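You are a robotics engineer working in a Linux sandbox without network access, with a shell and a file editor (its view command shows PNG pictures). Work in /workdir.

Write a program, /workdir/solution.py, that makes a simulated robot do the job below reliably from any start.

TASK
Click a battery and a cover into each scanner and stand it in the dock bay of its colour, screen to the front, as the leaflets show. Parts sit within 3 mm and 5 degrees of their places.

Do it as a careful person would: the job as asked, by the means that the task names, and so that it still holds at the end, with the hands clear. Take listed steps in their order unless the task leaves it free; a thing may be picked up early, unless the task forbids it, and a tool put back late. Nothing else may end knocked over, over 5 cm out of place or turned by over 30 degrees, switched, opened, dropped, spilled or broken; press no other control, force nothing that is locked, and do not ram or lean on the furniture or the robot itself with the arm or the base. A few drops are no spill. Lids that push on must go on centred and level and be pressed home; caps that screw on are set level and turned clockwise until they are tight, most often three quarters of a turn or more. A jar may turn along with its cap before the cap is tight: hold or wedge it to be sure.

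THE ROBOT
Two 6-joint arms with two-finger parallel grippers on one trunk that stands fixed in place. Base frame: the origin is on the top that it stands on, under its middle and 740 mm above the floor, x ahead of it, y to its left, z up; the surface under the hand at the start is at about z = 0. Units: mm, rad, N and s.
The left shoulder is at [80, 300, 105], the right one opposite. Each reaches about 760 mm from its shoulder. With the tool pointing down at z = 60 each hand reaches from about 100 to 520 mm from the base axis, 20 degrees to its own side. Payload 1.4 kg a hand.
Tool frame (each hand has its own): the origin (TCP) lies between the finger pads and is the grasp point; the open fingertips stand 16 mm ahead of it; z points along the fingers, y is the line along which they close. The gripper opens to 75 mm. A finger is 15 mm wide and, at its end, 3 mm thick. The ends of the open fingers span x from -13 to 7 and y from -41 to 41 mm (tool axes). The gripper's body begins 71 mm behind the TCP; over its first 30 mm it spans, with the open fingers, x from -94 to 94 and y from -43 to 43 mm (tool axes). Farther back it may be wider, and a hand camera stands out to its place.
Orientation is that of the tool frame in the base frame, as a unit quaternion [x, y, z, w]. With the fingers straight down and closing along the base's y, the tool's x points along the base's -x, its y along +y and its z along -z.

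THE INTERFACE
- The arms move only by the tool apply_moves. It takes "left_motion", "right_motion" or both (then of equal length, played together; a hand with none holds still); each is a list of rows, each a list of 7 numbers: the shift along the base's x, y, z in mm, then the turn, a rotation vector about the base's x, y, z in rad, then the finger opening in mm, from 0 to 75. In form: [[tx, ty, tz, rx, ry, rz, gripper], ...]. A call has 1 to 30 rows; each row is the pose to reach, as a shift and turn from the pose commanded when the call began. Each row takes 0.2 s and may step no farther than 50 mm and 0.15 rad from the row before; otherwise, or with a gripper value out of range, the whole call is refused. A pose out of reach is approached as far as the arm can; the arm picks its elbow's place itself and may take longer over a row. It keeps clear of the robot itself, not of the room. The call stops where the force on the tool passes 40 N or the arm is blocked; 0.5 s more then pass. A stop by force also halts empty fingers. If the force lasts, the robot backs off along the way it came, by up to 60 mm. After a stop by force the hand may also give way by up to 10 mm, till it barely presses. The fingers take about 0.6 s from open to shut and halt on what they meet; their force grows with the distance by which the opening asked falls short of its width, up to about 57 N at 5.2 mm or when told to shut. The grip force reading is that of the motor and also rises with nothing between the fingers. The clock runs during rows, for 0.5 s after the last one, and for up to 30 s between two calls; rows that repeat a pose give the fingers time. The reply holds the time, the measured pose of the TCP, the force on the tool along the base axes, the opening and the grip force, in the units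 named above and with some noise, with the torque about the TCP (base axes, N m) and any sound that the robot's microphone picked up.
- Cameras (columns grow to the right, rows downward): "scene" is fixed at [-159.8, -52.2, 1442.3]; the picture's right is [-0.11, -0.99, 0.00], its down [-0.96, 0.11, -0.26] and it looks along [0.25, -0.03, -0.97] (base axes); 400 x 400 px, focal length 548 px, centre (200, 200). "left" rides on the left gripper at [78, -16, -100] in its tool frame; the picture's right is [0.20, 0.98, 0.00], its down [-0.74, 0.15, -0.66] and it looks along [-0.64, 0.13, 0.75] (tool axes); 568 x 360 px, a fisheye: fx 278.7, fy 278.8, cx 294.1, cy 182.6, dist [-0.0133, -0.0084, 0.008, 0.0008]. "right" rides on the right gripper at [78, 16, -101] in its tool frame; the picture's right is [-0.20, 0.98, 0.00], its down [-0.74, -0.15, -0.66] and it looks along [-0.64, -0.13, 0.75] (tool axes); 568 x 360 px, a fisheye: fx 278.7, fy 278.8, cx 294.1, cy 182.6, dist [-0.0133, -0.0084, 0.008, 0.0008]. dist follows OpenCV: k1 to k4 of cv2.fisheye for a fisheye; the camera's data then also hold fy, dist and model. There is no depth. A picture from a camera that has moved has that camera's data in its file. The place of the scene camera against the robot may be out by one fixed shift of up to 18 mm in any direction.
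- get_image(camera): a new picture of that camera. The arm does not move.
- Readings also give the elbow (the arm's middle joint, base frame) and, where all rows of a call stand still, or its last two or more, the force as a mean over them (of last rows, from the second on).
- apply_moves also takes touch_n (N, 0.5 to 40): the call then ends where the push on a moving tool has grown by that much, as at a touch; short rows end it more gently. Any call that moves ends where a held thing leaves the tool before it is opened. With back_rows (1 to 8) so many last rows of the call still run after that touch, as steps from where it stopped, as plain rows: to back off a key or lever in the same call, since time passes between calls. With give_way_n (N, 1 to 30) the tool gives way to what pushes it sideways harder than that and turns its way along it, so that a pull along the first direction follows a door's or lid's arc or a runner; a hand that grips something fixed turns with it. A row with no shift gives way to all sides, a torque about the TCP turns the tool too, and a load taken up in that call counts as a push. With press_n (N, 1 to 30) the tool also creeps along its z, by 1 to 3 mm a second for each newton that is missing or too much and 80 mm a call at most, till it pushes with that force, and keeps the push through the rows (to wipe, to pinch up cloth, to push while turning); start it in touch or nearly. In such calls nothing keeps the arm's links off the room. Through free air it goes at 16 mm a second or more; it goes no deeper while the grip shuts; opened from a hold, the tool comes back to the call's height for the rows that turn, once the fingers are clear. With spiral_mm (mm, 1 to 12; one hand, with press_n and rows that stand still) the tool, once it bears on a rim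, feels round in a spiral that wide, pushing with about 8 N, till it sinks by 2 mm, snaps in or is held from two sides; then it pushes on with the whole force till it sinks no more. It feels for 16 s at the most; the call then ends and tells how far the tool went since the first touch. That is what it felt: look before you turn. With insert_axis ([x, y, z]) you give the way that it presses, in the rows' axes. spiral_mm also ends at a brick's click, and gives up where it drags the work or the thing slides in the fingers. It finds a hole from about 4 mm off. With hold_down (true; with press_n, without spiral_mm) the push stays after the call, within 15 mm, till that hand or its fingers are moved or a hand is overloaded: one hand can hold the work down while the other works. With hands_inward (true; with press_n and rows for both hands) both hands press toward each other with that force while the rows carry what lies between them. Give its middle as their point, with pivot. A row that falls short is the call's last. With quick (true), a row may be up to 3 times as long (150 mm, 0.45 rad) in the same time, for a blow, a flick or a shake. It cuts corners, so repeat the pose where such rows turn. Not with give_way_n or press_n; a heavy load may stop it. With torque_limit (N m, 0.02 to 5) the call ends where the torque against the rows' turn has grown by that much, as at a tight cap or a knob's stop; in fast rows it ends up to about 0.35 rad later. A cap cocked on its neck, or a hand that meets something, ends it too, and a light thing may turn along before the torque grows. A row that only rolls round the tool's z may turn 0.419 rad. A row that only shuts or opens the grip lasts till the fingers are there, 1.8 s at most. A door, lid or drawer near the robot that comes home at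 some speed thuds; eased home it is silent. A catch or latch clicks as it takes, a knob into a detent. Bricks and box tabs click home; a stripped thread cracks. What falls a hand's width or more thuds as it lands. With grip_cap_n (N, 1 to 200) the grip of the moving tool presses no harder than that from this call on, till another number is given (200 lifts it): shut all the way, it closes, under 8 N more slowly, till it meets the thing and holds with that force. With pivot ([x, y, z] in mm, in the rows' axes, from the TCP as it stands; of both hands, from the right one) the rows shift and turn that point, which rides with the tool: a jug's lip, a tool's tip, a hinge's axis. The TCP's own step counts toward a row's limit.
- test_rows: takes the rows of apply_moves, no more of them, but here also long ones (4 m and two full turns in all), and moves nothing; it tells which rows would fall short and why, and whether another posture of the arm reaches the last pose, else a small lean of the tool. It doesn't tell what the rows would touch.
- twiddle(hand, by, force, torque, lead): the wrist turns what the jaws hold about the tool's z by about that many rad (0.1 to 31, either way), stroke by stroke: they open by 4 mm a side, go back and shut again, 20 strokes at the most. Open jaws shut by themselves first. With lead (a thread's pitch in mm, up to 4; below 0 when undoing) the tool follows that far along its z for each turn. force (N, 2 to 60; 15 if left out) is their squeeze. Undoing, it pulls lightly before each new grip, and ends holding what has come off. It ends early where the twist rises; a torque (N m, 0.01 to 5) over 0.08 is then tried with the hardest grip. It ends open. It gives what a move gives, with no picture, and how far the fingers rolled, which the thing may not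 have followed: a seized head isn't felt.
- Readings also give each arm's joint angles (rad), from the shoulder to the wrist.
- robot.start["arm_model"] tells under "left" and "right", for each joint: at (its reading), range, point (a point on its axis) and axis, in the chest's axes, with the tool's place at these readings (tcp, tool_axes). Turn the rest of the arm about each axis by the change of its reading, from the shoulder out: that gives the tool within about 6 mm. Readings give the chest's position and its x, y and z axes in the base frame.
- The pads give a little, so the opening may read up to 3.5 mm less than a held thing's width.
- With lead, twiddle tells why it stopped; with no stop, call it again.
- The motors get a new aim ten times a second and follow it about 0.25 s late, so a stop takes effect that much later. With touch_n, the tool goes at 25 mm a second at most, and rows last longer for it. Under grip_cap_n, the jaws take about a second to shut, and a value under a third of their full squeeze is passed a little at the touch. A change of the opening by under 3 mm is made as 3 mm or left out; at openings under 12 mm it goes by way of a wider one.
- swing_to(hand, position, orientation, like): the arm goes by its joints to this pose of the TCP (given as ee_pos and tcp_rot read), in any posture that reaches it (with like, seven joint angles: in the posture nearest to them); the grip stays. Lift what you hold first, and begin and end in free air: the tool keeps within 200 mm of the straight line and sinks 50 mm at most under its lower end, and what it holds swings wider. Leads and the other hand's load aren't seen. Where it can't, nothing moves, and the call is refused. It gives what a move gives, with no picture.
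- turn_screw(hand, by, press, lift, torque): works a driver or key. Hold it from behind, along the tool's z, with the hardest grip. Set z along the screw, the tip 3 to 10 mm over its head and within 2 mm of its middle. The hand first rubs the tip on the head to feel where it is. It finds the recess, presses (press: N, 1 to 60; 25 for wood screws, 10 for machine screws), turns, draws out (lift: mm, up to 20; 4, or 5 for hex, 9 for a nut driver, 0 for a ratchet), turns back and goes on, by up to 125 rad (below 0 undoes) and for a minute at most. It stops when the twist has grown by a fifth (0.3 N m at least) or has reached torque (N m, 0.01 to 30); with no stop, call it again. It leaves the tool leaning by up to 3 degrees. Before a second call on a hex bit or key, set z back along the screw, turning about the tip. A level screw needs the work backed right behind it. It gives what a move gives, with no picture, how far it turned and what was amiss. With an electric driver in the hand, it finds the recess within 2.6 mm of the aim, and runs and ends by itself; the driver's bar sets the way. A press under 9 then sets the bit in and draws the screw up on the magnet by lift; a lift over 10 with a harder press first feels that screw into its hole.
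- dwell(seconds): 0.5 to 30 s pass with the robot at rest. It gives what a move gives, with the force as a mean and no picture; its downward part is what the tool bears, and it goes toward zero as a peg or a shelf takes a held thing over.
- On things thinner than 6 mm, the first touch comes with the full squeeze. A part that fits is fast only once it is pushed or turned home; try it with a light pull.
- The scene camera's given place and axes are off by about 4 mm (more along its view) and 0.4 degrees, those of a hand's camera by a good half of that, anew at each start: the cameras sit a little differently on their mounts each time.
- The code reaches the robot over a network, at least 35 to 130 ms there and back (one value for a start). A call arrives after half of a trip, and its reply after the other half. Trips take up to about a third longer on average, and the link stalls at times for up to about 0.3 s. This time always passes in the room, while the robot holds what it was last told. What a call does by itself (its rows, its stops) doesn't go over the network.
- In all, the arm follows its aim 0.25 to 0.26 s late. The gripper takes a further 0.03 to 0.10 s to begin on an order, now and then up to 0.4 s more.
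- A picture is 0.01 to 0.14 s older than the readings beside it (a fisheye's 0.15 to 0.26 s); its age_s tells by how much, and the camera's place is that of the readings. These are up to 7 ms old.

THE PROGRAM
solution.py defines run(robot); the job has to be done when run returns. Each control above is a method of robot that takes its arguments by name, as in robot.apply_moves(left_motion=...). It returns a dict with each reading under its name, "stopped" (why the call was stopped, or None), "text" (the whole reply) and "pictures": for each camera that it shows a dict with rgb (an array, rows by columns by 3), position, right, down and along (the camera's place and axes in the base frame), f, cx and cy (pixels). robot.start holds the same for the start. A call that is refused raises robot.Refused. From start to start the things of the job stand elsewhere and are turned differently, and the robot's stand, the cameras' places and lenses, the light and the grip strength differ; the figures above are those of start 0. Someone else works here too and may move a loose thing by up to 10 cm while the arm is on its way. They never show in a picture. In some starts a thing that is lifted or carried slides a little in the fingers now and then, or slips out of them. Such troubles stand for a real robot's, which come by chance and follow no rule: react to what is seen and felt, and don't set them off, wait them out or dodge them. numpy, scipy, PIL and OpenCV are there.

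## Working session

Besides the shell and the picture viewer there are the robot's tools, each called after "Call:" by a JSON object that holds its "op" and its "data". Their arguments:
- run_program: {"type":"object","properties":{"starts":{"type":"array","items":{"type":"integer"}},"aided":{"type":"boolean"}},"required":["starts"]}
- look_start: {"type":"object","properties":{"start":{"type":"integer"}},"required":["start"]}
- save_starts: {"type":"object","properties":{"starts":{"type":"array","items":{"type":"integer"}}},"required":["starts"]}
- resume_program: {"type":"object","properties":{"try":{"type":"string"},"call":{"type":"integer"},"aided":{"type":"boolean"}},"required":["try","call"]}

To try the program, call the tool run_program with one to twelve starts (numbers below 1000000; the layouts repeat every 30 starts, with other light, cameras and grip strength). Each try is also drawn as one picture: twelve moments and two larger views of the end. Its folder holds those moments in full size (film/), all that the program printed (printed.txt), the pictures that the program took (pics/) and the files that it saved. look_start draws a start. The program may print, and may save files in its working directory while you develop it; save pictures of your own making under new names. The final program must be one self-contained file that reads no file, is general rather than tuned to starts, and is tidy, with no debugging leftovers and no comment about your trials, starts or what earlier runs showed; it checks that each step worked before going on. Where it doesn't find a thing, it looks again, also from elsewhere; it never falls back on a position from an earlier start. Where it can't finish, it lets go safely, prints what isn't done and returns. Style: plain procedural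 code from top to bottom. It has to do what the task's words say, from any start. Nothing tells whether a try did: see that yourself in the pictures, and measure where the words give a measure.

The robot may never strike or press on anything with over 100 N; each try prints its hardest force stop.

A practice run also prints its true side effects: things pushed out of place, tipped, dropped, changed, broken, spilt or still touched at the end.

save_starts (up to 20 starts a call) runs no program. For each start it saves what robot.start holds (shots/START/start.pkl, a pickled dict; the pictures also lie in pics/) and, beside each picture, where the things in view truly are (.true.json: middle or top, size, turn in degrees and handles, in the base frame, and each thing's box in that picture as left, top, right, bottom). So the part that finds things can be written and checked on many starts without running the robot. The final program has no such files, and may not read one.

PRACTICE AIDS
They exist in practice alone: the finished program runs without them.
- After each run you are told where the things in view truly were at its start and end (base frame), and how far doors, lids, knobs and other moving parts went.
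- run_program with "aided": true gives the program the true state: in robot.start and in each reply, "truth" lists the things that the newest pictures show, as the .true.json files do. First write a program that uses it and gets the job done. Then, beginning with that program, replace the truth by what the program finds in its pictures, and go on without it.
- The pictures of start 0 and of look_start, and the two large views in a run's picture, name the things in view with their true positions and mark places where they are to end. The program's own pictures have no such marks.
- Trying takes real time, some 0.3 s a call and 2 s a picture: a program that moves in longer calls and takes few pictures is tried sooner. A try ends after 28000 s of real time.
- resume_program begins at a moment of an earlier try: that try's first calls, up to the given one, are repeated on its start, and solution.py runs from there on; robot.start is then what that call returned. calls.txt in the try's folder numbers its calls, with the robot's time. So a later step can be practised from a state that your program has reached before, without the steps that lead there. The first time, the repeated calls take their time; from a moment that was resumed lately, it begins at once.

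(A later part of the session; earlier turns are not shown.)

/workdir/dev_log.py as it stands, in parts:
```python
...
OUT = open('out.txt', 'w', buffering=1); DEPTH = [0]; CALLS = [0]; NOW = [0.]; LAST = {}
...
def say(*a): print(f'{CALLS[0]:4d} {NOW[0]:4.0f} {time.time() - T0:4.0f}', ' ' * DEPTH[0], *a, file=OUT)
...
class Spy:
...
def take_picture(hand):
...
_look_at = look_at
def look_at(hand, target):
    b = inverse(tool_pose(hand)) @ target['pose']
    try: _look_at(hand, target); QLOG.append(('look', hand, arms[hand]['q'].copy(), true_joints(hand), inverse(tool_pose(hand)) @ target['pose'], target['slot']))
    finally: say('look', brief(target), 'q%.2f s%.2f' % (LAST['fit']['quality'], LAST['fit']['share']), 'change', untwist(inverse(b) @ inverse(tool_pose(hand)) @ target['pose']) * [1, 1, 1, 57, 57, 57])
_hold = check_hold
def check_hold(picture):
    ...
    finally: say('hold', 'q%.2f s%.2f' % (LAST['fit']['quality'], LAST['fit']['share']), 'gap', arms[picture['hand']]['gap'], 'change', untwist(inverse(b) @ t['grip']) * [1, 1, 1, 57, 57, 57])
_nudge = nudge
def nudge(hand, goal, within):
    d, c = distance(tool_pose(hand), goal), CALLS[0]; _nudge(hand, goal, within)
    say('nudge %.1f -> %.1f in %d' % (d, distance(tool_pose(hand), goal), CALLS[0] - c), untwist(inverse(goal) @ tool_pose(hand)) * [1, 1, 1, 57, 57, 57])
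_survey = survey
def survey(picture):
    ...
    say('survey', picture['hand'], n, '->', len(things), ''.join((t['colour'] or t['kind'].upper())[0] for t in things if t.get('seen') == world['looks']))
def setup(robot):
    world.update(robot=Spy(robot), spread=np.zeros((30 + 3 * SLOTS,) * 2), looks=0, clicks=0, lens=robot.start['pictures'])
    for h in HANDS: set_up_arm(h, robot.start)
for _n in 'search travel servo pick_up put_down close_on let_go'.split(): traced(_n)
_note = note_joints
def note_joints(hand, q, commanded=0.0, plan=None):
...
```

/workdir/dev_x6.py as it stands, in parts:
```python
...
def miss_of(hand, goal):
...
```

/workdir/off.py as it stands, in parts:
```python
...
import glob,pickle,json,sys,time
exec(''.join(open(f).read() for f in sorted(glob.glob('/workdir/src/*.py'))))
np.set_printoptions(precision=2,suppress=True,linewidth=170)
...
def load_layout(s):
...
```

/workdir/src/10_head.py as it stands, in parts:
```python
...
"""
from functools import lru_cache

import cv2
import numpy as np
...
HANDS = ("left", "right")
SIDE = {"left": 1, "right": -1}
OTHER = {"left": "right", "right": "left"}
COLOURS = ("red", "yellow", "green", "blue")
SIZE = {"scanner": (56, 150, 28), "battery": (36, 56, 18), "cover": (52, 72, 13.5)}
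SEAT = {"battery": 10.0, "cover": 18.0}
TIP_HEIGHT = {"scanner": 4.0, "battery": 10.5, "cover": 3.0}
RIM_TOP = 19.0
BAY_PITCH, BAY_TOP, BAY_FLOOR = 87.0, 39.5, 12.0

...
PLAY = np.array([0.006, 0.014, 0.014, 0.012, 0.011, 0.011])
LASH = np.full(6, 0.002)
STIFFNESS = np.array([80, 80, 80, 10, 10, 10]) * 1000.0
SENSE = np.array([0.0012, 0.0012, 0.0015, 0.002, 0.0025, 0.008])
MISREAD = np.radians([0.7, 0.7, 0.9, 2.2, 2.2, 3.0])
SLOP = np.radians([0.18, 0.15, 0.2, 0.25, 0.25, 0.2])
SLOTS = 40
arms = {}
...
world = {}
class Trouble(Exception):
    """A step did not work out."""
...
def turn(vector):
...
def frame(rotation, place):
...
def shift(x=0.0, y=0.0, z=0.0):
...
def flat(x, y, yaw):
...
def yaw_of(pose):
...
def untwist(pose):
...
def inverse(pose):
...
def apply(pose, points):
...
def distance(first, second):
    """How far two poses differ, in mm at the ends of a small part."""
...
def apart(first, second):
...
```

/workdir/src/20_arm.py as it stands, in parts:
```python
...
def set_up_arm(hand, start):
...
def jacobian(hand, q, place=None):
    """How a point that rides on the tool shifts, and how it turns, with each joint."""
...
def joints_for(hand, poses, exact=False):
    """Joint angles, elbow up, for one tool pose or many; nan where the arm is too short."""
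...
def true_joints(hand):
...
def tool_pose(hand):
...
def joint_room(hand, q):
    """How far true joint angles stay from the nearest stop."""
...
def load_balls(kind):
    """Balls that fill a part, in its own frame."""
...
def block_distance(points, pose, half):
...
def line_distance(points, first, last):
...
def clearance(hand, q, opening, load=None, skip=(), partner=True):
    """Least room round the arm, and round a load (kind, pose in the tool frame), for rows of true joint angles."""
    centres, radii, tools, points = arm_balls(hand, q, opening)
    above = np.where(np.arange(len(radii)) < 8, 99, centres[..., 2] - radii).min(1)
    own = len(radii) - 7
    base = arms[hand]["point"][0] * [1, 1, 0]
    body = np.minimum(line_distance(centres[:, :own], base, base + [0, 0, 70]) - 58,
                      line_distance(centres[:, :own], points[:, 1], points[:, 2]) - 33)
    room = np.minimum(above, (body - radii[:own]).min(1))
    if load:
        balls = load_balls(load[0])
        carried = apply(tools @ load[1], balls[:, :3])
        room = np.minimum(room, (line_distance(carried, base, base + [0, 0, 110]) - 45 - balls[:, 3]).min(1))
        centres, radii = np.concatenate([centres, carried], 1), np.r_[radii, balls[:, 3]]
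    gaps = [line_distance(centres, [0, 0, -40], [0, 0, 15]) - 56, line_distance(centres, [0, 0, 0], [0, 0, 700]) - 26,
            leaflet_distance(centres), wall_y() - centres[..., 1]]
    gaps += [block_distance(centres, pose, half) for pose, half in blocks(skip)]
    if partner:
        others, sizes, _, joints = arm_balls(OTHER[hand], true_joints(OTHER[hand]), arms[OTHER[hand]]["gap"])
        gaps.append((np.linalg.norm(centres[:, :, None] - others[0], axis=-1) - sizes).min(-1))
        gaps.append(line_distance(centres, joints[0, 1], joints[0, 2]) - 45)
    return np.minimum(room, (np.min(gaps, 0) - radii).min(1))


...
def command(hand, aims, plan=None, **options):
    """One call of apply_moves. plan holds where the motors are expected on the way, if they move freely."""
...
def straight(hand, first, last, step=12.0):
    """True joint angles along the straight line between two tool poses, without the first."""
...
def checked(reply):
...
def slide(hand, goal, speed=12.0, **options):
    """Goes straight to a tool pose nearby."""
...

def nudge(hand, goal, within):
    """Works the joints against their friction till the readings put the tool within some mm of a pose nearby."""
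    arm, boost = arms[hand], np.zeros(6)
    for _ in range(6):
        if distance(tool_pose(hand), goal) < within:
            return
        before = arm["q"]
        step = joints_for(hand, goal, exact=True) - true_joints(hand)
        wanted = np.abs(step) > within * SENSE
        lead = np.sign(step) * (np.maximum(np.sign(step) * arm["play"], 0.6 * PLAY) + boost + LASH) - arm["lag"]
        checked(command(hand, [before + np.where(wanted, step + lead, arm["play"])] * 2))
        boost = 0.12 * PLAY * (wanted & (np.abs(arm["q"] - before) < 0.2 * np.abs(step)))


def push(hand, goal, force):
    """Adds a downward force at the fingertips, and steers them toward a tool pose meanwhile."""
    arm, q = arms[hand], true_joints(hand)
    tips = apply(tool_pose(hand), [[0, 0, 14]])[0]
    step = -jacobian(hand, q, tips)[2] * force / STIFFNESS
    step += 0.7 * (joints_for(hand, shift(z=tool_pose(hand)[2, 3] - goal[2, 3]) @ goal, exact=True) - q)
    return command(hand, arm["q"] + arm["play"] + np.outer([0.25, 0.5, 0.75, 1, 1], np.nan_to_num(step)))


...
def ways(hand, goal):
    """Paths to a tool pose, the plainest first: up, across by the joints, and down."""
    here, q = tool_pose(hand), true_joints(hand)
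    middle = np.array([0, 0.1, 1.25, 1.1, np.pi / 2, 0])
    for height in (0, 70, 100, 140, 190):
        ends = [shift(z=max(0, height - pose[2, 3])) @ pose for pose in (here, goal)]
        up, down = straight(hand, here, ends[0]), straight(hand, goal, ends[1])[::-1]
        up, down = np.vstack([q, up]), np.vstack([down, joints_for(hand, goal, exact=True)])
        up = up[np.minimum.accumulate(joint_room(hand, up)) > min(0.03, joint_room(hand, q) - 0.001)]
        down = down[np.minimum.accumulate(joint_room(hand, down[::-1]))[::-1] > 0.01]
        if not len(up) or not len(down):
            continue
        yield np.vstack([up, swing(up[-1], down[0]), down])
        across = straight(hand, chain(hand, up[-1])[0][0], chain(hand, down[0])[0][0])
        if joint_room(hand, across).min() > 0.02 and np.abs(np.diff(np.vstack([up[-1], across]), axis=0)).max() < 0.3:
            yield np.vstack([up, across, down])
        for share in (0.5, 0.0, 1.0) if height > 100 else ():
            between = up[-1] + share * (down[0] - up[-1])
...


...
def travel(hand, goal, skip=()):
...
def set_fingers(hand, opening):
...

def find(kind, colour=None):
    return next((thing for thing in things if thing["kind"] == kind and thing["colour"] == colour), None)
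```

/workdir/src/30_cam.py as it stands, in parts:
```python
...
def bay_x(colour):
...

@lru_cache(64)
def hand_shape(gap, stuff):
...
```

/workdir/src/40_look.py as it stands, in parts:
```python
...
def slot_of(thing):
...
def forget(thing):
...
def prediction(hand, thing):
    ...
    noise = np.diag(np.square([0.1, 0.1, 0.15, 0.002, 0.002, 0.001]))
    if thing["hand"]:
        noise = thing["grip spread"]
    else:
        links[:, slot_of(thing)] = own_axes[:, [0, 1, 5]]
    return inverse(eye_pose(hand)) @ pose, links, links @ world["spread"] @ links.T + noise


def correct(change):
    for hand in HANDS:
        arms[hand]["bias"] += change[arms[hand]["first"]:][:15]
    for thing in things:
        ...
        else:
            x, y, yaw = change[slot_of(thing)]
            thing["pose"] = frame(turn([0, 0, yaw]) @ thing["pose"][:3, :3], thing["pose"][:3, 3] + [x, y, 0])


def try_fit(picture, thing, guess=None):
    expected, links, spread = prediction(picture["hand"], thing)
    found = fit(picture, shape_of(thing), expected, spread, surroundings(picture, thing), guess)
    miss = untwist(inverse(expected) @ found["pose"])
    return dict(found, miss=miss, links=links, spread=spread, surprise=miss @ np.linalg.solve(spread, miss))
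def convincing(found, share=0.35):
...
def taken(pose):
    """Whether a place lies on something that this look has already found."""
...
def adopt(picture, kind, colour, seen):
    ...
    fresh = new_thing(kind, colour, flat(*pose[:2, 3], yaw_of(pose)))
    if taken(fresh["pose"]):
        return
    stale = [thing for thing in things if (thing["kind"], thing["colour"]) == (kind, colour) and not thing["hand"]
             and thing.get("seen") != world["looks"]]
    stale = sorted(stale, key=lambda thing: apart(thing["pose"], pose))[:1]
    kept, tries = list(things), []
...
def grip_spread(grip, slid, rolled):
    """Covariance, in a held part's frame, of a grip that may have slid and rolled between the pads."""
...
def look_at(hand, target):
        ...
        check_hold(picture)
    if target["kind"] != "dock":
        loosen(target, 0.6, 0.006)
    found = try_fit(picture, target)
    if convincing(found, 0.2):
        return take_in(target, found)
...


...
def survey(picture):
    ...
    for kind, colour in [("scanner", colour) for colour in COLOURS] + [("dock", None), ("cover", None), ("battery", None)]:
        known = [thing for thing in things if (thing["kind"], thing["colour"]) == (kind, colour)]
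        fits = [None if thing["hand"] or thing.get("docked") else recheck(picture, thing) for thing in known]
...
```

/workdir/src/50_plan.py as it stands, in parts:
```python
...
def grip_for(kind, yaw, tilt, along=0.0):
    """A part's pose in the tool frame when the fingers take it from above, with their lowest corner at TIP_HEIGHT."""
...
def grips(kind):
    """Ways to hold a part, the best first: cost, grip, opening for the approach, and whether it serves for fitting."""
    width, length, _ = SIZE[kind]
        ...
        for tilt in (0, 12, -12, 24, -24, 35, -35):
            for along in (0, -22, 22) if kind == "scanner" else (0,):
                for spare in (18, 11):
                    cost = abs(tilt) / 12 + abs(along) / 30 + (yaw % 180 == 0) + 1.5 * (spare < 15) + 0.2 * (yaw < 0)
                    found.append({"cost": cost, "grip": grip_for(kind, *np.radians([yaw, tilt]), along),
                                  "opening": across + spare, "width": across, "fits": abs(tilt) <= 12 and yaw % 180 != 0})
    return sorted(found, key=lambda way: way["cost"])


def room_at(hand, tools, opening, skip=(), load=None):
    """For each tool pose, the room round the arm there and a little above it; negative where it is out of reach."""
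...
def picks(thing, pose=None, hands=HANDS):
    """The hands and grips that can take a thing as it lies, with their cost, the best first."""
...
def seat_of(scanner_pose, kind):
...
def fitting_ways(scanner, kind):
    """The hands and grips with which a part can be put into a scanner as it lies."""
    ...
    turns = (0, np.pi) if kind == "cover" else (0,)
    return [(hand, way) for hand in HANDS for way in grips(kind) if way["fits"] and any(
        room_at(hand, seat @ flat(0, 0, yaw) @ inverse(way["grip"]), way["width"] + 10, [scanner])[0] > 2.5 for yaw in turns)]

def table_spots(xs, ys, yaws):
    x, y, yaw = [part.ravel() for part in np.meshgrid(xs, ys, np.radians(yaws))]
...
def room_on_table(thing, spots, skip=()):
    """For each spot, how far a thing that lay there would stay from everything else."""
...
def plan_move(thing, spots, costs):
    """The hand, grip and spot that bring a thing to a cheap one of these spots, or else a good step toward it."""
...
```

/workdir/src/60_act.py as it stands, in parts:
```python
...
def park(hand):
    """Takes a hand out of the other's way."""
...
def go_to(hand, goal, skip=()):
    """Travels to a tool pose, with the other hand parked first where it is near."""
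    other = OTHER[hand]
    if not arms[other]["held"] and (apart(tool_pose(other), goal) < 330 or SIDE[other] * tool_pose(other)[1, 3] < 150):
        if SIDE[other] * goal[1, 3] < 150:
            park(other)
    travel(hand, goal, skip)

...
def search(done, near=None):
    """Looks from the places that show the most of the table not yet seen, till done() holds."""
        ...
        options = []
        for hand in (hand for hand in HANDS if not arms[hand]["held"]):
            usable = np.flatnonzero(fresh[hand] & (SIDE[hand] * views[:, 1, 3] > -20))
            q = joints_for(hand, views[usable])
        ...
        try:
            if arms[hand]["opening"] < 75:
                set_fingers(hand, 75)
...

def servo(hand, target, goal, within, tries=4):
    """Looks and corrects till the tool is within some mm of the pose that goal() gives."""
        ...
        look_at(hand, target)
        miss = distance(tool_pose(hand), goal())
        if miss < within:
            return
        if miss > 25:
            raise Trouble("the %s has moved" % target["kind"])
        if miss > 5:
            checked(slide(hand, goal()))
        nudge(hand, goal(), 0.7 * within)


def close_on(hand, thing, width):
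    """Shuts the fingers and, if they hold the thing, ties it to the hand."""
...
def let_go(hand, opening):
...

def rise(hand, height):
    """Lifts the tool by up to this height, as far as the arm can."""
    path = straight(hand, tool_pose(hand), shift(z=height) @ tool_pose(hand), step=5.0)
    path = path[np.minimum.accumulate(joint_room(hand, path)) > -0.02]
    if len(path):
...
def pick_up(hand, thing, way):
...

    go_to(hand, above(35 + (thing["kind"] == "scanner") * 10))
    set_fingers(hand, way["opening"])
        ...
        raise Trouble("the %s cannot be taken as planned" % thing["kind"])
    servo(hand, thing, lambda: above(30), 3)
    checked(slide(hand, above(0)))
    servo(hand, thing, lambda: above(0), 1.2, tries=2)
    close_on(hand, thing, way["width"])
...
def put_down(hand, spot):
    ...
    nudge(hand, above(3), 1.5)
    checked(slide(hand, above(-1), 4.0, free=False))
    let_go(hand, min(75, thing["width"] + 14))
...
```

```bash
cd /workdir && python3 - <<'EOF'
import re
def sub(f,a,b,n=1):
    s=open(f).read(); assert s.count(a)>=1,(f,a); open(f,'w').write(s.replace(a,b) if n==0 else s.replace(a,b,n))
H,A,C,L,P,X=['src/'+n for n in '10_head.py 20_arm.py 30_cam.py 40_look.py 50_plan.py 60_act.py'.split()]
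sub(H,'from functools import lru_cache\n','from functools import lru_cache\nfrom itertools import product\n')
sub(H,'SENSE = np.array([0.0012, 0.0012, 0.0015, 0.002, 0.0025, 0.008])\n','JITTER = 0.002\nMATTERS = np.array([1, 1, 0.3, 30, 30, 30])\n')
sub(H,'RIM_TOP = 19.0\n','PADS, FOOT = (0, 0, 12), (0, -74.8, 9)\n')
s=open(A).read()
i=s.index('def nudge('); j=s.index('def push(')
s=s[:i]+'''def miss_of(hand, goal, point):
    """How far a point of the tool, and the tool's turn, are from where a pose puts them. Height matters less."""
    here = tool_pose(hand)
    return MATTERS * np.r_[apply(goal, [point])[0] - apply(here, [point])[0], untwist(goal @ inverse(here))[3:]]


def nudge(hand, goal, within, point=PADS):
    """Works toward a pose nearby. Joints stick and slip, so it moves only those that are worth their jitter."""
    arm = arms[hand]
    choices = np.array(list(product((0, 1), repeat=6)))[1:]
    loose = np.outer([-0.8, 0.8], PLAY)
    for _ in range(6):
        miss, before = miss_of(hand, goal, point), arm["q"]
        if np.linalg.norm(miss) < within:
            return
        rates = MATTERS[:, None] * jacobian(hand, true_joints(hand), apply(tool_pose(hand), [point])[0])
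        steps = np.linalg.pinv(rates * choices[:, None], 1e-6) @ miss
        best = (np.square(steps @ rates.T - miss).sum(1) + choices @ np.square(JITTER * rates).sum(0)).argmin()
        way = np.sign(steps[best]) * choices[best]
        side = (way > 0).astype(int), np.arange(6)
        loose = np.array([np.minimum(loose[0], arm["play"]), np.maximum(loose[1], arm["play"])])
        leads = np.where(way, steps[best] + loose[side] + way * LASH - arm["lag"], 0.4 * arm["play"] + 0.6 * loose.mean(0))
        checked(command(hand, [before + leads] * 2))
        stuck = (arm["q"] - before) * way < JITTER / 2
        loose[side] = np.where(way, arm["play"] + way * JITTER * stuck, loose[side])


'''+s[j:]
open(A,'w').write(s)
sub(A,'''        room = np.minimum(room, (line_distance(carried, base, base + [0, 0, 110]) - 45 - balls[:, 3]).min(1))
''','''        aside = np.minimum(line_distance(carried, base, base + [0, 0, 110]) - 45, carried[..., 2])
        room = np.minimum(room, (aside - balls[:, 3]).min(1))
''')
sub(A,'''        gaps.append((np.linalg.norm(centres[:, :, None] - others[0], axis=-1) - sizes).min(-1))
''','''        others, held = others[0], arms[OTHER[hand]]["held"]
        if held:
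            balls = load_balls(held["kind"])
            others, sizes = np.vstack([others, apply(held["pose"], balls[:, :3])]), np.r_[sizes, balls[:, 3]]
        gaps.append((np.linalg.norm(centres[:, :, None] - others, axis=-1) - sizes).min(-1))
''')
sub(A,'for height in (0, 70, 100, 140, 190):','for height in (0, 85, 110, 140, 190)[int(apart(here, goal) > 80):]:')
sub(A,'if height > 100 else ()','if height > 110 else ()')
sub(A,'''def find(kind, colour=None):
    return next((thing for thing in things if thing["kind"] == kind and thing["colour"] == colour), None)
''','''def all_of(kind, colour=None):
    return [thing for thing in things if (thing["kind"], thing["colour"]) == (kind, colour)]


def find(kind, colour=None):
    return next(iter(all_of(kind, colour)), None)
''')
sub(C,'''@lru_cache(64)''','''def bay_pose(colour):
    """A scanner's pose when it stands in its bay, head up and screen to the front."""
    upright = frame([[-1, 0, 0], [0, 0, 1], [0, 1, 0]], [bay_x(colour), 0, BAY_FLOOR])
    return find("dock")["pose"] @ upright @ shift(*np.negative(FOOT))


@lru_cache(64)''')
sub(L,'''        if thing["hand"]:
            thing["pose"] = tool_pose(thing["hand"]) @ thing["grip"]
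        else:
            x, y, yaw = change[slot_of(thing)]
            thing["pose"] = frame(turn([0, 0, yaw]) @ thing["pose"][:3, :3], thing["pose"][:3, 3] + [x, y, 0])
''','''        x, y, yaw = change[slot_of(thing)]
        thing["pose"] = frame(turn([0, 0, yaw]) @ thing["pose"][:3, :3], thing["pose"][:3, 3] + [x, y, 0])
    for thing in things:
        if thing["hand"]:
            thing["pose"] = tool_pose(thing["hand"]) @ thing["grip"]
        elif thing.get("docked"):
            thing["pose"] = bay_pose(thing["colour"])
''')
sub(L,'noise = thing["grip spread"]','noise = noise + grip_spread(thing["grip"], 1.0, 0.02)')
sub(L,'''    if taken(fresh["pose"]):
        return
    stale = [thing for thing in things if (thing["kind"], thing["colour"]) == (kind, colour) and not thing["hand"]
             and thing.get("seen") != world["looks"]]
''','''    if taken(fresh["pose"]) or any(thing.get(kind) and not thing["hand"] and apart(thing["pose"], pose) < 45 for thing in things):
        return
    stale = [thing for thing in all_of(kind, colour) if not thing["hand"] and thing.get("seen") != world["looks"]]
''')
sub(L,'known = [thing for thing in things if (thing["kind"], thing["colour"]) == (kind, colour)]','known = all_of(kind, colour)')
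sub(L,'''    if target["kind"] != "dock":
        loosen''','''    if target["kind"] != "dock" and not target["hand"]:
        loosen''')
sub(L,'if convincing(found, 0.2):','if convincing(found, 0.08 if target["kind"] == "dock" else 0.2):')
sub(P,'for along in (0, -22, 22) if kind == "scanner" else (0,):','for along in (-12, -30, 12) if kind == "scanner" else (0,):')
sub(P,'''                    found.append({"cost": cost, "grip": grip_for(kind, *np.radians([yaw, tilt]), along),
                                  "opening": across + spare, "width": across, "fits": abs(tilt) <= 12 and yaw % 180 != 0})
''','''                    serves = abs(tilt) <= 12 and (yaw == 90 and along < 0 if kind == "scanner" else yaw % 180 != 0)
                    found.append({"cost": cost, "grip": grip_for(kind, *np.radians([yaw, tilt]), along),
                                  "opening": across + spare, "width": across, "serves": serves})
''')
sub(P,'''"""Ways to hold a part, the best first: cost, grip, opening for the approach, and whether it serves for fitting."""''','''"""Ways to take a part off the table, the best first. Some serve to fit it or pass it on, others only to move it."""''')
sub(P,'if way["fits"] and any(','if way["serves"] and any(')
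s=open(P).read()
s=s.replace('''def table_spots(''','''def docking_grip(slant, along):
    """A scanner's pose in the tool frame when the fingers take it from the screen side, slanting toward its foot."""
    axes = turn([slant, 0, 0]) @ turn([0, 0, -np.pi / 2])
    return inverse(frame(axes, [0, along, 9]) @ shift(z=-8))


def docking_way(colour, along=32.0):
    """The hand and grip with which a scanner is lowered into its bay. The steeper the tool, the better the view."""
    hand = "left" if bay_pose(colour)[1, 3] > 0 else "right"
    for slant in np.radians([65, 60, 55, 50, 45, 40]):
        grip = docking_grip(slant, along)
        tools = np.array([shift(z=height) @ bay_pose(colour) @ inverse(grip) for height in (0, 45)])
        if joint_room(hand, joints_for(hand, tools)).min() > 0.17:
            break
    return hand, grip


def table_spots(''')
s=s.rstrip()+'''


def handy(scanner, spots, skip):
    """For each spot, whether the hands could do all that is left to do with a scanner that lay there."""
    giver = OTHER[docking_way(scanner["colour"])[0]]
    fine = np.ones(len(spots), bool)
    for hand, kind in ((giver, "scanner"), ("left", "battery"), ("right", "cover")):
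        if not scanner.get(kind) and fine.any():
            seats = spots[fine] @ shift(z=SEAT.get(kind, 0))
            holds = [grip_for(kind, yaw, 0) for yaw in (np.pi / 2, -np.pi / 2)] if kind in SEAT else [grips(kind)[0]["grip"]]
            fine[fine] = np.max([room_at(hand, seats @ inverse(grip), SIZE[kind][0] + 11, skip) for grip in holds], 0) > 3
    return fine


'''
open(P,'w').write(s)

s=open(X).read()
s=s.replace('''        for hand in (hand for hand in HANDS if not arms[hand]["held"]):
''','''        for hand in HANDS:
''').replace('if arms[hand]["opening"] < 75:','if arms[hand]["opening"] < 75 and not arms[hand]["held"]:')
s=s.replace('''    if not arms[other]["held"] and (apart(tool_pose(other), goal) < 330 or SIDE[other] * tool_pose(other)[1, 3] < 150):
        if SIDE[other] * goal[1, 3] < 150:
            park(other)
''','''    near = apart(tool_pose(other), goal) < 330 or SIDE[other] * tool_pose(other)[1, 3] < 150
    if near and SIDE[hand] * goal[1, 3] < 200:
        park(other)
''')
s=s.replace('''def servo(hand, target, goal, within, tries=4):''','''def servo(hand, target, goal, within, tries=4, point=PADS):''')
s=s.replace('''        miss = distance(tool_pose(hand), goal())
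        if miss < within:
            return
        if miss > 25:
            raise Trouble("the %s has moved" % target["kind"])
        if miss > 5:
            checked(slide(hand, goal()))
        nudge(hand, goal(), 0.7 * within)
''','''        miss = np.linalg.norm(miss_of(hand, goal(), point))
        if miss < within:
            return
        if miss > 25:
            raise Trouble("the %s has moved" % target["kind"])
        if miss > 5:
            checked(slide(hand, goal()))
        nudge(hand, goal(), 0.75 * within, point)
''')
s=s.replace('''def rise(hand, height):
    """Lifts the tool by up to this height, as far as the arm can."""
    path = straight(hand, tool_pose(hand), shift(z=height) @ tool_pose(hand), step=5.0)
''','''def withdraw(hand, up=0.0, back=0.0):
    """Lifts the tool and draws it back along its fingers by so many mm, as far as the arm can."""
    path = straight(hand, tool_pose(hand), shift(z=up) @ tool_pose(hand) @ shift(z=-back), step=5.0)
''')
s=re.sub(r'rise\(hand, (\d+)\)',r'withdraw(hand, up=\1)',s)
s=s.replace('servo(hand, thing, lambda: above(30), 3)','servo(hand, thing, lambda: above(35), 3)').replace('above(35 + (thing["kind"] == "scanner") * 10)','above(40)')
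s=s.replace('above(0), 1.2, tries=2)','above(0), 1.5, tries=2)').replace('above(-1), 4.0','above(-2), 4.0')
s=s.rstrip()+'''


def fit_part(hand, part, scanner):
    """Sets the held battery or cover on its seat and presses till it clicks."""
    kind = part["kind"]

    def above(height, yaw):
        return shift(z=height) @ seat_of(scanner["pose"], kind) @ flat(0, 0, yaw) @ inverse(part["grip"])

    yaw = max((0, np.pi) if kind == "cover" else (0,), key=lambda yaw: joint_room(hand, joints_for(hand, above(0, yaw))))
    touch = {"battery": 9, "cover": 2}[kind]
    go_to(hand, above(touch + 25, yaw))
    servo(hand, scanner, lambda: above(touch + 22, yaw), 3)
    checked(slide(hand, above(touch + 5, yaw)))
    servo(hand, scanner, lambda: above(touch + 4, yaw), 0.7, tries=5)
    clicks = world["clicks"]
    checked(slide(hand, shift(z=above(touch - 5, yaw)[2, 3] - tool_pose(hand)[2, 3]) @ tool_pose(hand), 4.0, free=False))
    for _ in range(11):
        look_at(hand, scanner)
        if world["clicks"] > clicks or push(hand, above(0, yaw), 4.0)["stopped"]:
            break
    if world["clicks"] == clicks or distance(tool_pose(hand), above(0, yaw)) > 3:
        raise Trouble("the %s did not click in" % kind)
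    forget(let_go(hand, part["width"] + 10))
    scanner[kind] = True
    withdraw(hand, up=35)


def hand_over(giver, scanner):
    """Passes a scanner that is held from the back to the other hand, which takes it from the screen side."""
    shown = flat(235, 0, np.pi * (giver == "left")) @ frame(turn([np.radians(60), 0, 0]), [0, 0, 135])
    go_to(giver, shown @ inverse(scanner["grip"]))
    check_hold(take_picture(giver))
    along = apply(inverse(scanner["grip"]), [PADS])[0, 1] + 44
    taker, grip = OTHER[giver], docking_way(scanner["colour"], max(along, 30))[1]

    def short(length):
        return scanner["pose"] @ inverse(grip) @ shift(z=-length)

    set_fingers(taker, 75)
    travel(taker, short(60))
    servo(taker, scanner, lambda: short(50), 3)
    checked(slide(taker, short(0)))
    servo(taker, scanner, lambda: short(0), 1.5, tries=3)
    close_on(taker, scanner, scanner["width"])
    arms[giver]["held"] = None
    set_fingers(giver, 75)
    withdraw(giver, back=55)
    check_hold(take_picture(taker))


def stand_in_dock(hand, scanner):
    dock, depth = find("dock"), BAY_TOP - BAY_FLOOR

    def above(height, short=0.0):
        return shift(z=height) @ bay_pose(scanner["colour"]) @ shift(z=-short) @ inverse(scanner["grip"])

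    foot = apply(scanner["grip"], [FOOT])[0]
    go_to(hand, above(depth + 18, 50))
    look_at(hand, dock)
    checked(slide(hand, above(depth + 9)))
    servo(hand, dock, lambda: above(depth + 6), 0.9, tries=5, point=foot)
    for height in (depth - 8, 8, -3):
        checked(slide(hand, above(height), 6.0, free=False))
        look_at(hand, dock)
        if tool_pose(hand)[2, 3] > above(max(height, 0) + 5)[2, 3]:
            raise Trouble("the scanner does not go into its bay")
    let_go(hand, scanner["width"] + 11)
    scanner.update(docked=True, pose=bay_pose(scanner["colour"]))
    withdraw(hand, back=60)
    look_at(hand, dock)


'''
open(X,'w').write(s)
EOF
cat > src/70_job.py <<'EOF'
# ---------------------------------------------------------------- the job

def move(thing, spots, costs):
    """Brings a thing to a cheap one of these spots, or a step toward it."""
    plans = plan_move(thing, spots, costs)
    if not plans:
        raise Trouble("there is no way to move the %s" % thing["kind"])
    hand, way, spot = plans[world["troubles"] % len(plans[:4])]
    pick_up(hand, thing, way)
    put_down(hand, spot)


def bring_to_middle(scanner):
    """Moves a scanner to where both hands can work at it, or first moves what lies in the way there."""
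    loose = [thing for thing in things if thing["kind"] != "dock" and not thing.get("docked")]
    spots = table_spots(range(200, 321, 30), range(-80, 81, 20), range(-180, 180, 15))
    spots = spots[handy(scanner, spots, loose)]
    costs = np.hypot(spots[:, 0, 3] - 250, spots[:, 1, 3]) / 40 + np.abs(np.arctan2(spots[:, 0, 0], -spots[:, 1, 0]))
    others = [thing for thing in loose if thing is not scanner]
    blocked = np.array([room_on_table(scanner, spots, [thing for thing in things if thing is not other]) < 16
                        for other in others]).reshape(-1, len(spots))
    if not blocked.any(0).all():
        return move(scanner, spots, np.where(blocked.any(0), np.inf, costs))
    best = (costs + 5 * blocked.sum(0)).argmin()
    blocker = others[blocked[:, best].argmax()]
    aside = table_spots(range(170, 351, 30), range(-420, 421, 30), np.degrees(yaw_of(blocker["pose"])) + np.arange(-45, 46, 15))
    balls = apply(aside, load_balls(blocker["kind"])[:, :3])
    clear = block_distance(balls, spots[best], np.array(SIZE["scanner"]) / 2).min(1) > 40
    move(blocker, aside[clear], np.linalg.norm(aside[clear, :2, 3] - blocker["pose"][:2, 3], axis=1) / 100)


def fetch(kind, scanner):
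    """Takes up a battery or cover so that it can be fitted, or else lays one where it can be taken so."""
    if not all_of(kind) and not search(lambda: all_of(kind)):
        raise Trouble("no %s is to be seen" % kind)
    ways = fitting_ways(scanner, kind)
    options = [(cost, hand, way, part) for part in all_of(kind) for cost, hand, way in picks(part)]
    options = sorted(options, key=lambda option: option[0] + 3 * option[3].get("tries", 0))
    direct = [option for option in options if any(option[1] == hand and option[2] is way for hand, way in ways)]
    if not options:
        raise Trouble("no %s can be reached" % kind)
    _, hand, way, part = (direct or options)[0]
    part["tries"] = part.get("tries", 0) + 1
    if direct:
        return pick_up(hand, part, way)
    side = 1 if kind == "battery" else -1
    spots = table_spots(range(200, 351, 30), side * np.arange(60, 421, 30), np.degrees(yaw_of(scanner["pose"])) + np.arange(-75, 76, 15))
    turned = np.abs(np.arccos(np.clip(spots[:, :2, 0] @ scanner["pose"][:2, 0], -1, 1)))
    move(part, spots, np.hypot(spots[:, 0, 3] - 300, spots[:, 1, 3] - side * 220) / 100 + turned)


def next_step(colour):
    """Does the next thing that the scanner of this colour needs."""
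    for kind, name in (("dock", None), ("scanner", colour)):
        known = find(kind, name)
        if not search(lambda: find(kind, name) and not find(kind, name)["lost"], known and known["pose"]):
            raise Trouble("the %s is not to be seen" % kind)
    scanner = find("scanner", colour)
    taker = docking_way(colour)[0]
    needs = next((kind for kind in SEAT if not scanner.get(kind)), None)
    holder = next((hand for hand in HANDS if arms[hand]["held"]), None)
    if holder and arms[holder]["held"]["kind"] == needs:
        fit_part(holder, arms[holder]["held"], scanner)
    elif scanner["hand"] == taker:
        stand_in_dock(taker, scanner)
    elif scanner["hand"]:
        hand_over(holder, scanner)
    elif not handy(scanner, scanner["pose"][None], [scanner])[0]:
        bring_to_middle(scanner)
    elif needs:
        fetch(needs, scanner)
    else:
        _, hand, way = next(pick for pick in picks(scanner, hands=[OTHER[taker]]) if pick[2]["serves"])
        pick_up(hand, scanner, way)


def run(robot):
    world.update(robot=robot, lens=robot.start["pictures"], spread=np.zeros((30 + 3 * SLOTS,) * 2), looks=0, clicks=0, troubles=0)
    for hand in HANDS:
        set_up_arm(hand, robot.start)
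    search(lambda: len(things) >= 13)
    for colour in COLOURS:
        while not (find("scanner", colour) or {}).get("docked"):
            next_step(colour)
    for hand in HANDS:
        park(hand)
EOF
python3 - <<'EOF'
s=open('/workdir/dev_log.py').read()
i=s.index('def setup(robot)'); j=s.index('for _n in')
s=s[:i]+s[j:]
s=s.replace("'search travel servo pick_up put_down close_on let_go'","'travel servo pick_up put_down close_on let_go fit_part hand_over stand_in_dock bring_to_middle fetch move'")
i=s.index('_nudge = nudge'); j=s.index('_survey = survey')
s=s[:i]+'''_nudge = nudge
def nudge(hand, goal, within, point=PADS):
    d, c = np.linalg.norm(miss_of(hand, goal, point)), CALLS[0]; _nudge(hand, goal, within, point)
    say('nudge %.1f -> %.1f in %d' % (d, np.linalg.norm(miss_of(hand, goal, point)), CALLS[0] - c))
'''+s[j:]
s=s[:s.index('_note = note_joints')]
s=s.replace("_look_at(hand, target); QLOG.append(('look', hand, arms[hand]['q'].copy(), true_joints(hand), inverse(tool_pose(hand)) @ target['pose'], target['slot']))","_look_at(hand, target)")
s=s.replace("""target['pose']) * [1, 1, 1, 57, 57, 57])
_hold""","""target['pose']) * [1, 1, 1, 57, 57, 57], status(hand, target))
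def status(hand, target):
    h = arms[hand]['held']
    if not h: return ''
    seat = bay_pose(h['colour']) @ shift(*FOOT) if target['kind'] == 'dock' else seat_of(target['pose'], h['kind'])
    r = untwist(inverse(seat) @ h['pose'] @ shift(*FOOT if target['kind'] == 'dock' else ()))
    if abs(r[5]) > 2: r = untwist(inverse(seat @ flat(0, 0, np.pi)) @ h['pose'])
    return 'REL %s F %s' % ((r * [1, 1, 1, 57, 57, 57]).round(1), arms[hand]['force'])
_hold""")
s+='''_run = run
def run(robot):
    try: _run(Spy(robot))
    except Exception: traceback.print_exc(file=OUT)
    say('END')
'''
open('/workdir/dev_log.py','w').write(s)
EOF
cat > tmp/t13.py <<'EOF'
exec(open('/workdir/off.py').read())
st=load_layout(7)
def grip_b(phi,h,zc=9.):
    z=np.array([0,-np.sin(phi),np.cos(phi)]); x=np.array([0,-np.cos(phi),-np.sin(phi)]); y=np.cross(z,x)
    return inverse(frame(np.c_[x,y,z],np.array([0,h,zc])-8*z))
print(np.abs(grip_b(1,32)-docking_grip(1,32)).max(), bay_pose('red'), np.linalg.det(bay_pose('red')))
for s in range(30):
    load_layout(s); out=[]
    for c in COLOURS:
        h,g=docking_way(c); sc=find('scanner',c)
        out.append((c[0],h[0],round(np.degrees(np.arcsin(-inverse(g)[1,2]))),bool(handy(sc,sc['pose'][None],[sc])[0])))
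    print(s,out)
EOF
python3 tmp/t13.py
```

```text
5.520675616888303e-15 [[ -0.    0.    1.  456. ]
 [  1.    0.    0.   75.5]
 [  0.    1.    0.   86.8]
 [  0.    0.    0.    1. ]] 1.0
0 [('r', 'l', 65, True), ('y', 'r', 65, False), ('g', 'r', 65, True), ('b', 'r', 65, False)]
1 [('r', 'l', 65, True), ('y', 'r', 65, False), ('g', 'r', 65, True), ('b', 'r', 65, False)]
2 [('r', 'l', 60, True), ('y', 'r', 65, False), ('g', 'r', 65, True), ('b', 'r', 65, False)]
3 [('r', 'l', 65, True), ('y', 'r', 55, False), ('g', 'r', 65, False), ('b', 'r', 65, False)]
4 [('r', 'r', 55, True), ('y', 'r', 65, False), ('g', 'r', 65, True), ('b', 'r', 65, False)]
5 [('r', 'l', 65, True), ('y', 'r', 60, False), ('g', 'r', 65, False), ('b', 'r', 65, False)]
6 [('r', 'l', 65, True), ('y', 'l', 60, True), ('g', 'r', 60, True), ('b', 'r', 65, True)]
7 [('r', 'l', 65, True), ('y', 'r', 60, False), ('g', 'r', 65, True), ('b', 'r', 65, True)]
8 [('r', 'l', 65, False), ('y', 'l', 65, True), ('g', 'l', 65, False), ('b', 'l', 60, True)]
9 [('r', 'l', 65, False), ('y', 'l', 65, True), ('g', 'l', 65, False), ('b', 'r', 55, True)]
10 [('r', 'r', 60, False), ('y', 'r', 65, False), ('g', 'r', 65, False), ('b', 'r', 65, False)]
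11 [('r', 'l', 65, True), ('y', 'l', 65, True), ('g', 'l', 55, False), ('b', 'r', 65, True)]
12 [('r', 'l', 65, False), ('y', 'l', 65, True), ('g', 'l', 65, False), ('b', 'l', 60, True)]
13 [('r', 'l', 65, True), ('y', 'r', 60, False), ('g', 'r', 65, True), ('b', 'r', 65, False)]
14 [('r', 'l', 65, True), ('y', 'l', 65, True), ('g', 'r', 55, False), ('b', 'r', 65, True)]
15 [('r', 'l', 65, True), ('y', 'l', 65, True), ('g', 'r', 65, False), ('b', 'r', 65, True)]
16 [('r', 'r', 60, False), ('y', 'r', 65, False), ('g', 'r', 65, True), ('b', 'r', 65, False)]
17 [('r', 'l', 60, True), ('y', 'r', 60, False), ('g', 'r', 65, True), ('b', 'r', 65, True)]
18 [('r', 'l', 65, True), ('y', 'l', 60, False), ('g', 'r', 65, False), ('b', 'r', 65, False)]
19 [('r', 'l', 65, False), ('y', 'l', 65, True), ('g', 'l', 65, False), ('b', 'r', 60, True)]
20 [('r', 'l', 60, True), ('y', 'r', 65, False), ('g', 'r', 65, True), ('b', 'r', 65, False)]
21 [('r', 'l', 60, True), ('y', 'r', 60, False), ('g', 'r', 65, True), ('b', 'r', 65, False)]
22 [('r', 'l', 65, True), ('y', 'r', 60, False), ('g', 'r', 65, True), ('b', 'r', 65, False)]
23 [('r', 'l', 65, True), ('y', 'l', 65, True), ('g', 'l', 60, False), ('b', 'r', 65, True)]
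24 [('r', 'l', 65, True), ('y', 'l', 60, True), ('g', 'r', 65, False), ('b', 'r', 65, True)]
25 [('r', 'r', 60, False), ('y', 'r', 65, False), ('g', 'r', 65, True), ('b', 'r', 65, False)]
26 [('r', 'l', 65, True), ('y', 'l', 60, False), ('g', 'r', 65, True), ('b', 'r', 65, True)]
27 [('r', 'l', 60, True), ('y', 'r', 65, False), ('g', 'r', 65, True), ('b', 'r', 65, False)]
28 [('r', 'l', 65, True), ('y', 'l', 65, False), ('g', 'r', 65, True), ('b', 'r', 65, True)]
29 [('r', 'l', 65, False), ('y', 'l', 65, True), ('g', 'l', 65, False), ('b', 'l', 60, True)]
```

```bash
cd /workdir && cat > ed.py <<'EOF'
H,A,C,L,P,X,J=['/workdir/src/'+n for n in '10_head.py 20_arm.py 30_cam.py 40_look.py 50_plan.py 60_act.py 70_job.py'.split()]
def sub(f,a,b):
    s=open(f).read(); assert s.count(a)>=1,(f,a); open(f,'w').write(s.replace(a,b))
def setdef(f,name,text):
    import re
    s=open(f).read(); i=s.index('def %s('%name); m=re.search(r'\n\n\n',s[i:]); j=i+m.start() if m else len(s.rstrip())
    open(f,'w').write(s[:i]+text.strip('\n')+s[j:])
EOF
python3 - <<'EOF'
exec(open('/workdir/ed.py').read())
setdef(P,'docking_way','''
def docking_hand(colour):
    return "left" if bay_pose(colour)[1, 3] > 0 else "right"


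def docking_grip(hand, colour, along):
    """A scanner's pose in the tool frame when the fingers take it from the screen side, slanting toward its foot.

    The more they slant, the better the camera sees the foot, and the shorter is the reach.
    """
    for slant in np.radians([65, 60, 55, 50, 45, 40]):
        grip = inverse(frame(turn([slant, 0, 0]) @ turn([0, 0, -np.pi / 2]), [0, along, 9]) @ shift(z=-8))
        tools = np.array([shift(z=height) @ bay_pose(colour) @ inverse(grip) for height in (0, 45)])
        if joint_room(hand, joints_for(hand, tools)).min() > 0.17:
            break
    return grip
''')
s=open(P).read(); i=s.index('def docking_grip(slant'); j=s.index('def docking_hand'); open(P,'w').write(s[:i]+s[j:])
sub(P,'docking_way(scanner["colour"])[0]','docking_hand(scanner["colour"])')
sub(X,'''    taker, grip = OTHER[giver], docking_way(scanner["colour"], max(along, 30))[1]
''','''    taker = OTHER[giver]
    grip = docking_grip(taker, scanner["colour"], max(along, 30))
''')
sub(J,'    taker = docking_way(colour)[0]\n','')
sub(J,'''    elif scanner["hand"] == taker:
        stand_in_dock(taker, scanner)''','''    elif scanner["hand"] and scanner["grip"][2, 2] > 0:
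        stand_in_dock(holder, scanner)''')
sub(J,'OTHER[taker]','OTHER[docking_hand(colour)]')
EOF
cat src/*.py dev_log.py > solution.py; python3 -c "
import ast;ast.parse(open('/workdir/solution.py').read())"; python3 -m pyflakes solution.py 2>&1 | head
```

```text
python3.13: No module named pyflakes
```

Call:
{"op": "run_program", "data": {"starts": [7], "aided": true}}

```text
start 7: the program ran to its end; ended at 166 s after 148 calls; force stops 0; side effects: scan red is still touched; picture: runs/012_start7/film.png
truly, at the start (base frame, mm): parcel scanner middle [269.0, -10.0, 14.0], turned -81.0 degrees; parcel scanner middle [318.0, -208.0, 14.0], turned -83.0 degrees; parcel scanner middle [274.0, 107.0, 14.0], turned -100.0 degrees; parcel scanner middle [294.0, -109.0, 14.0], turned -84.0 degrees; scanner battery middle [245.0, 188.0, 9.0], turned -87.0 degrees; battery cover middle [216.0, -305.0, 7.0], turned -120.0 degrees; scanner battery middle [162.0, 213.0, 9.0], turned 166.0 degrees; battery cover middle [229.0, -436.0, 7.0], turned -68.0 degrees; scanner battery middle [446.0, 252.0, 9.0], turned 86.0 degrees; battery cover middle [371.0, -323.0, 7.0], turned -108.0 degrees; scanner battery middle [349.0, 304.0, 9.0], turned -67.0 degrees; battery cover middle [391.0, -450.0, 7.0], turned -84.0 degrees; leaflet middle [604.0, -297.0, 133.0], turned -90.0 degrees; leaflet middle [612.0, 187.0, 133.0], turned -91.0 degrees; trial parcel middle [795.0, 248.0, 25.0], turned 98.0 degrees; trial parcel middle [803.0, 406.0, 88.0], turned 97.0 degrees
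truly, at the end (base frame, mm): parcel scanner middle [230.0, -17.0, 128.0], turned -1.0 degrees; parcel scanner middle [318.0, -208.0, 14.0], turned -83.0 degrees; parcel scanner middle [274.0, 107.0, 14.0], turned -100.0 degrees; parcel scanner middle [294.0, -109.0, 14.0], turned -84.0 degrees; battery cover middle [216.0, -305.0, 7.0], turned -120.0 degrees; scanner battery middle [162.0, 213.0, 9.0], turned 166.0 degrees; battery cover middle [231.0, -26.0, 134.0], turned 179.0 degrees; scanner battery middle [446.0, 252.0, 9.0], turned 86.0 degrees; battery cover middle [371.0, -323.0, 7.0], turned -108.0 degrees; scanner battery middle [349.0, 304.0, 9.0], turned -67.0 degrees; battery cover middle [391.0, -450.0, 7.0], turned -84.0 degrees; leaflet middle [612.0, 187.0, 133.0], turned -91.0 degrees; leaflet middle [604.0, -297.0, 133.0], turned -90.0 degrees
```

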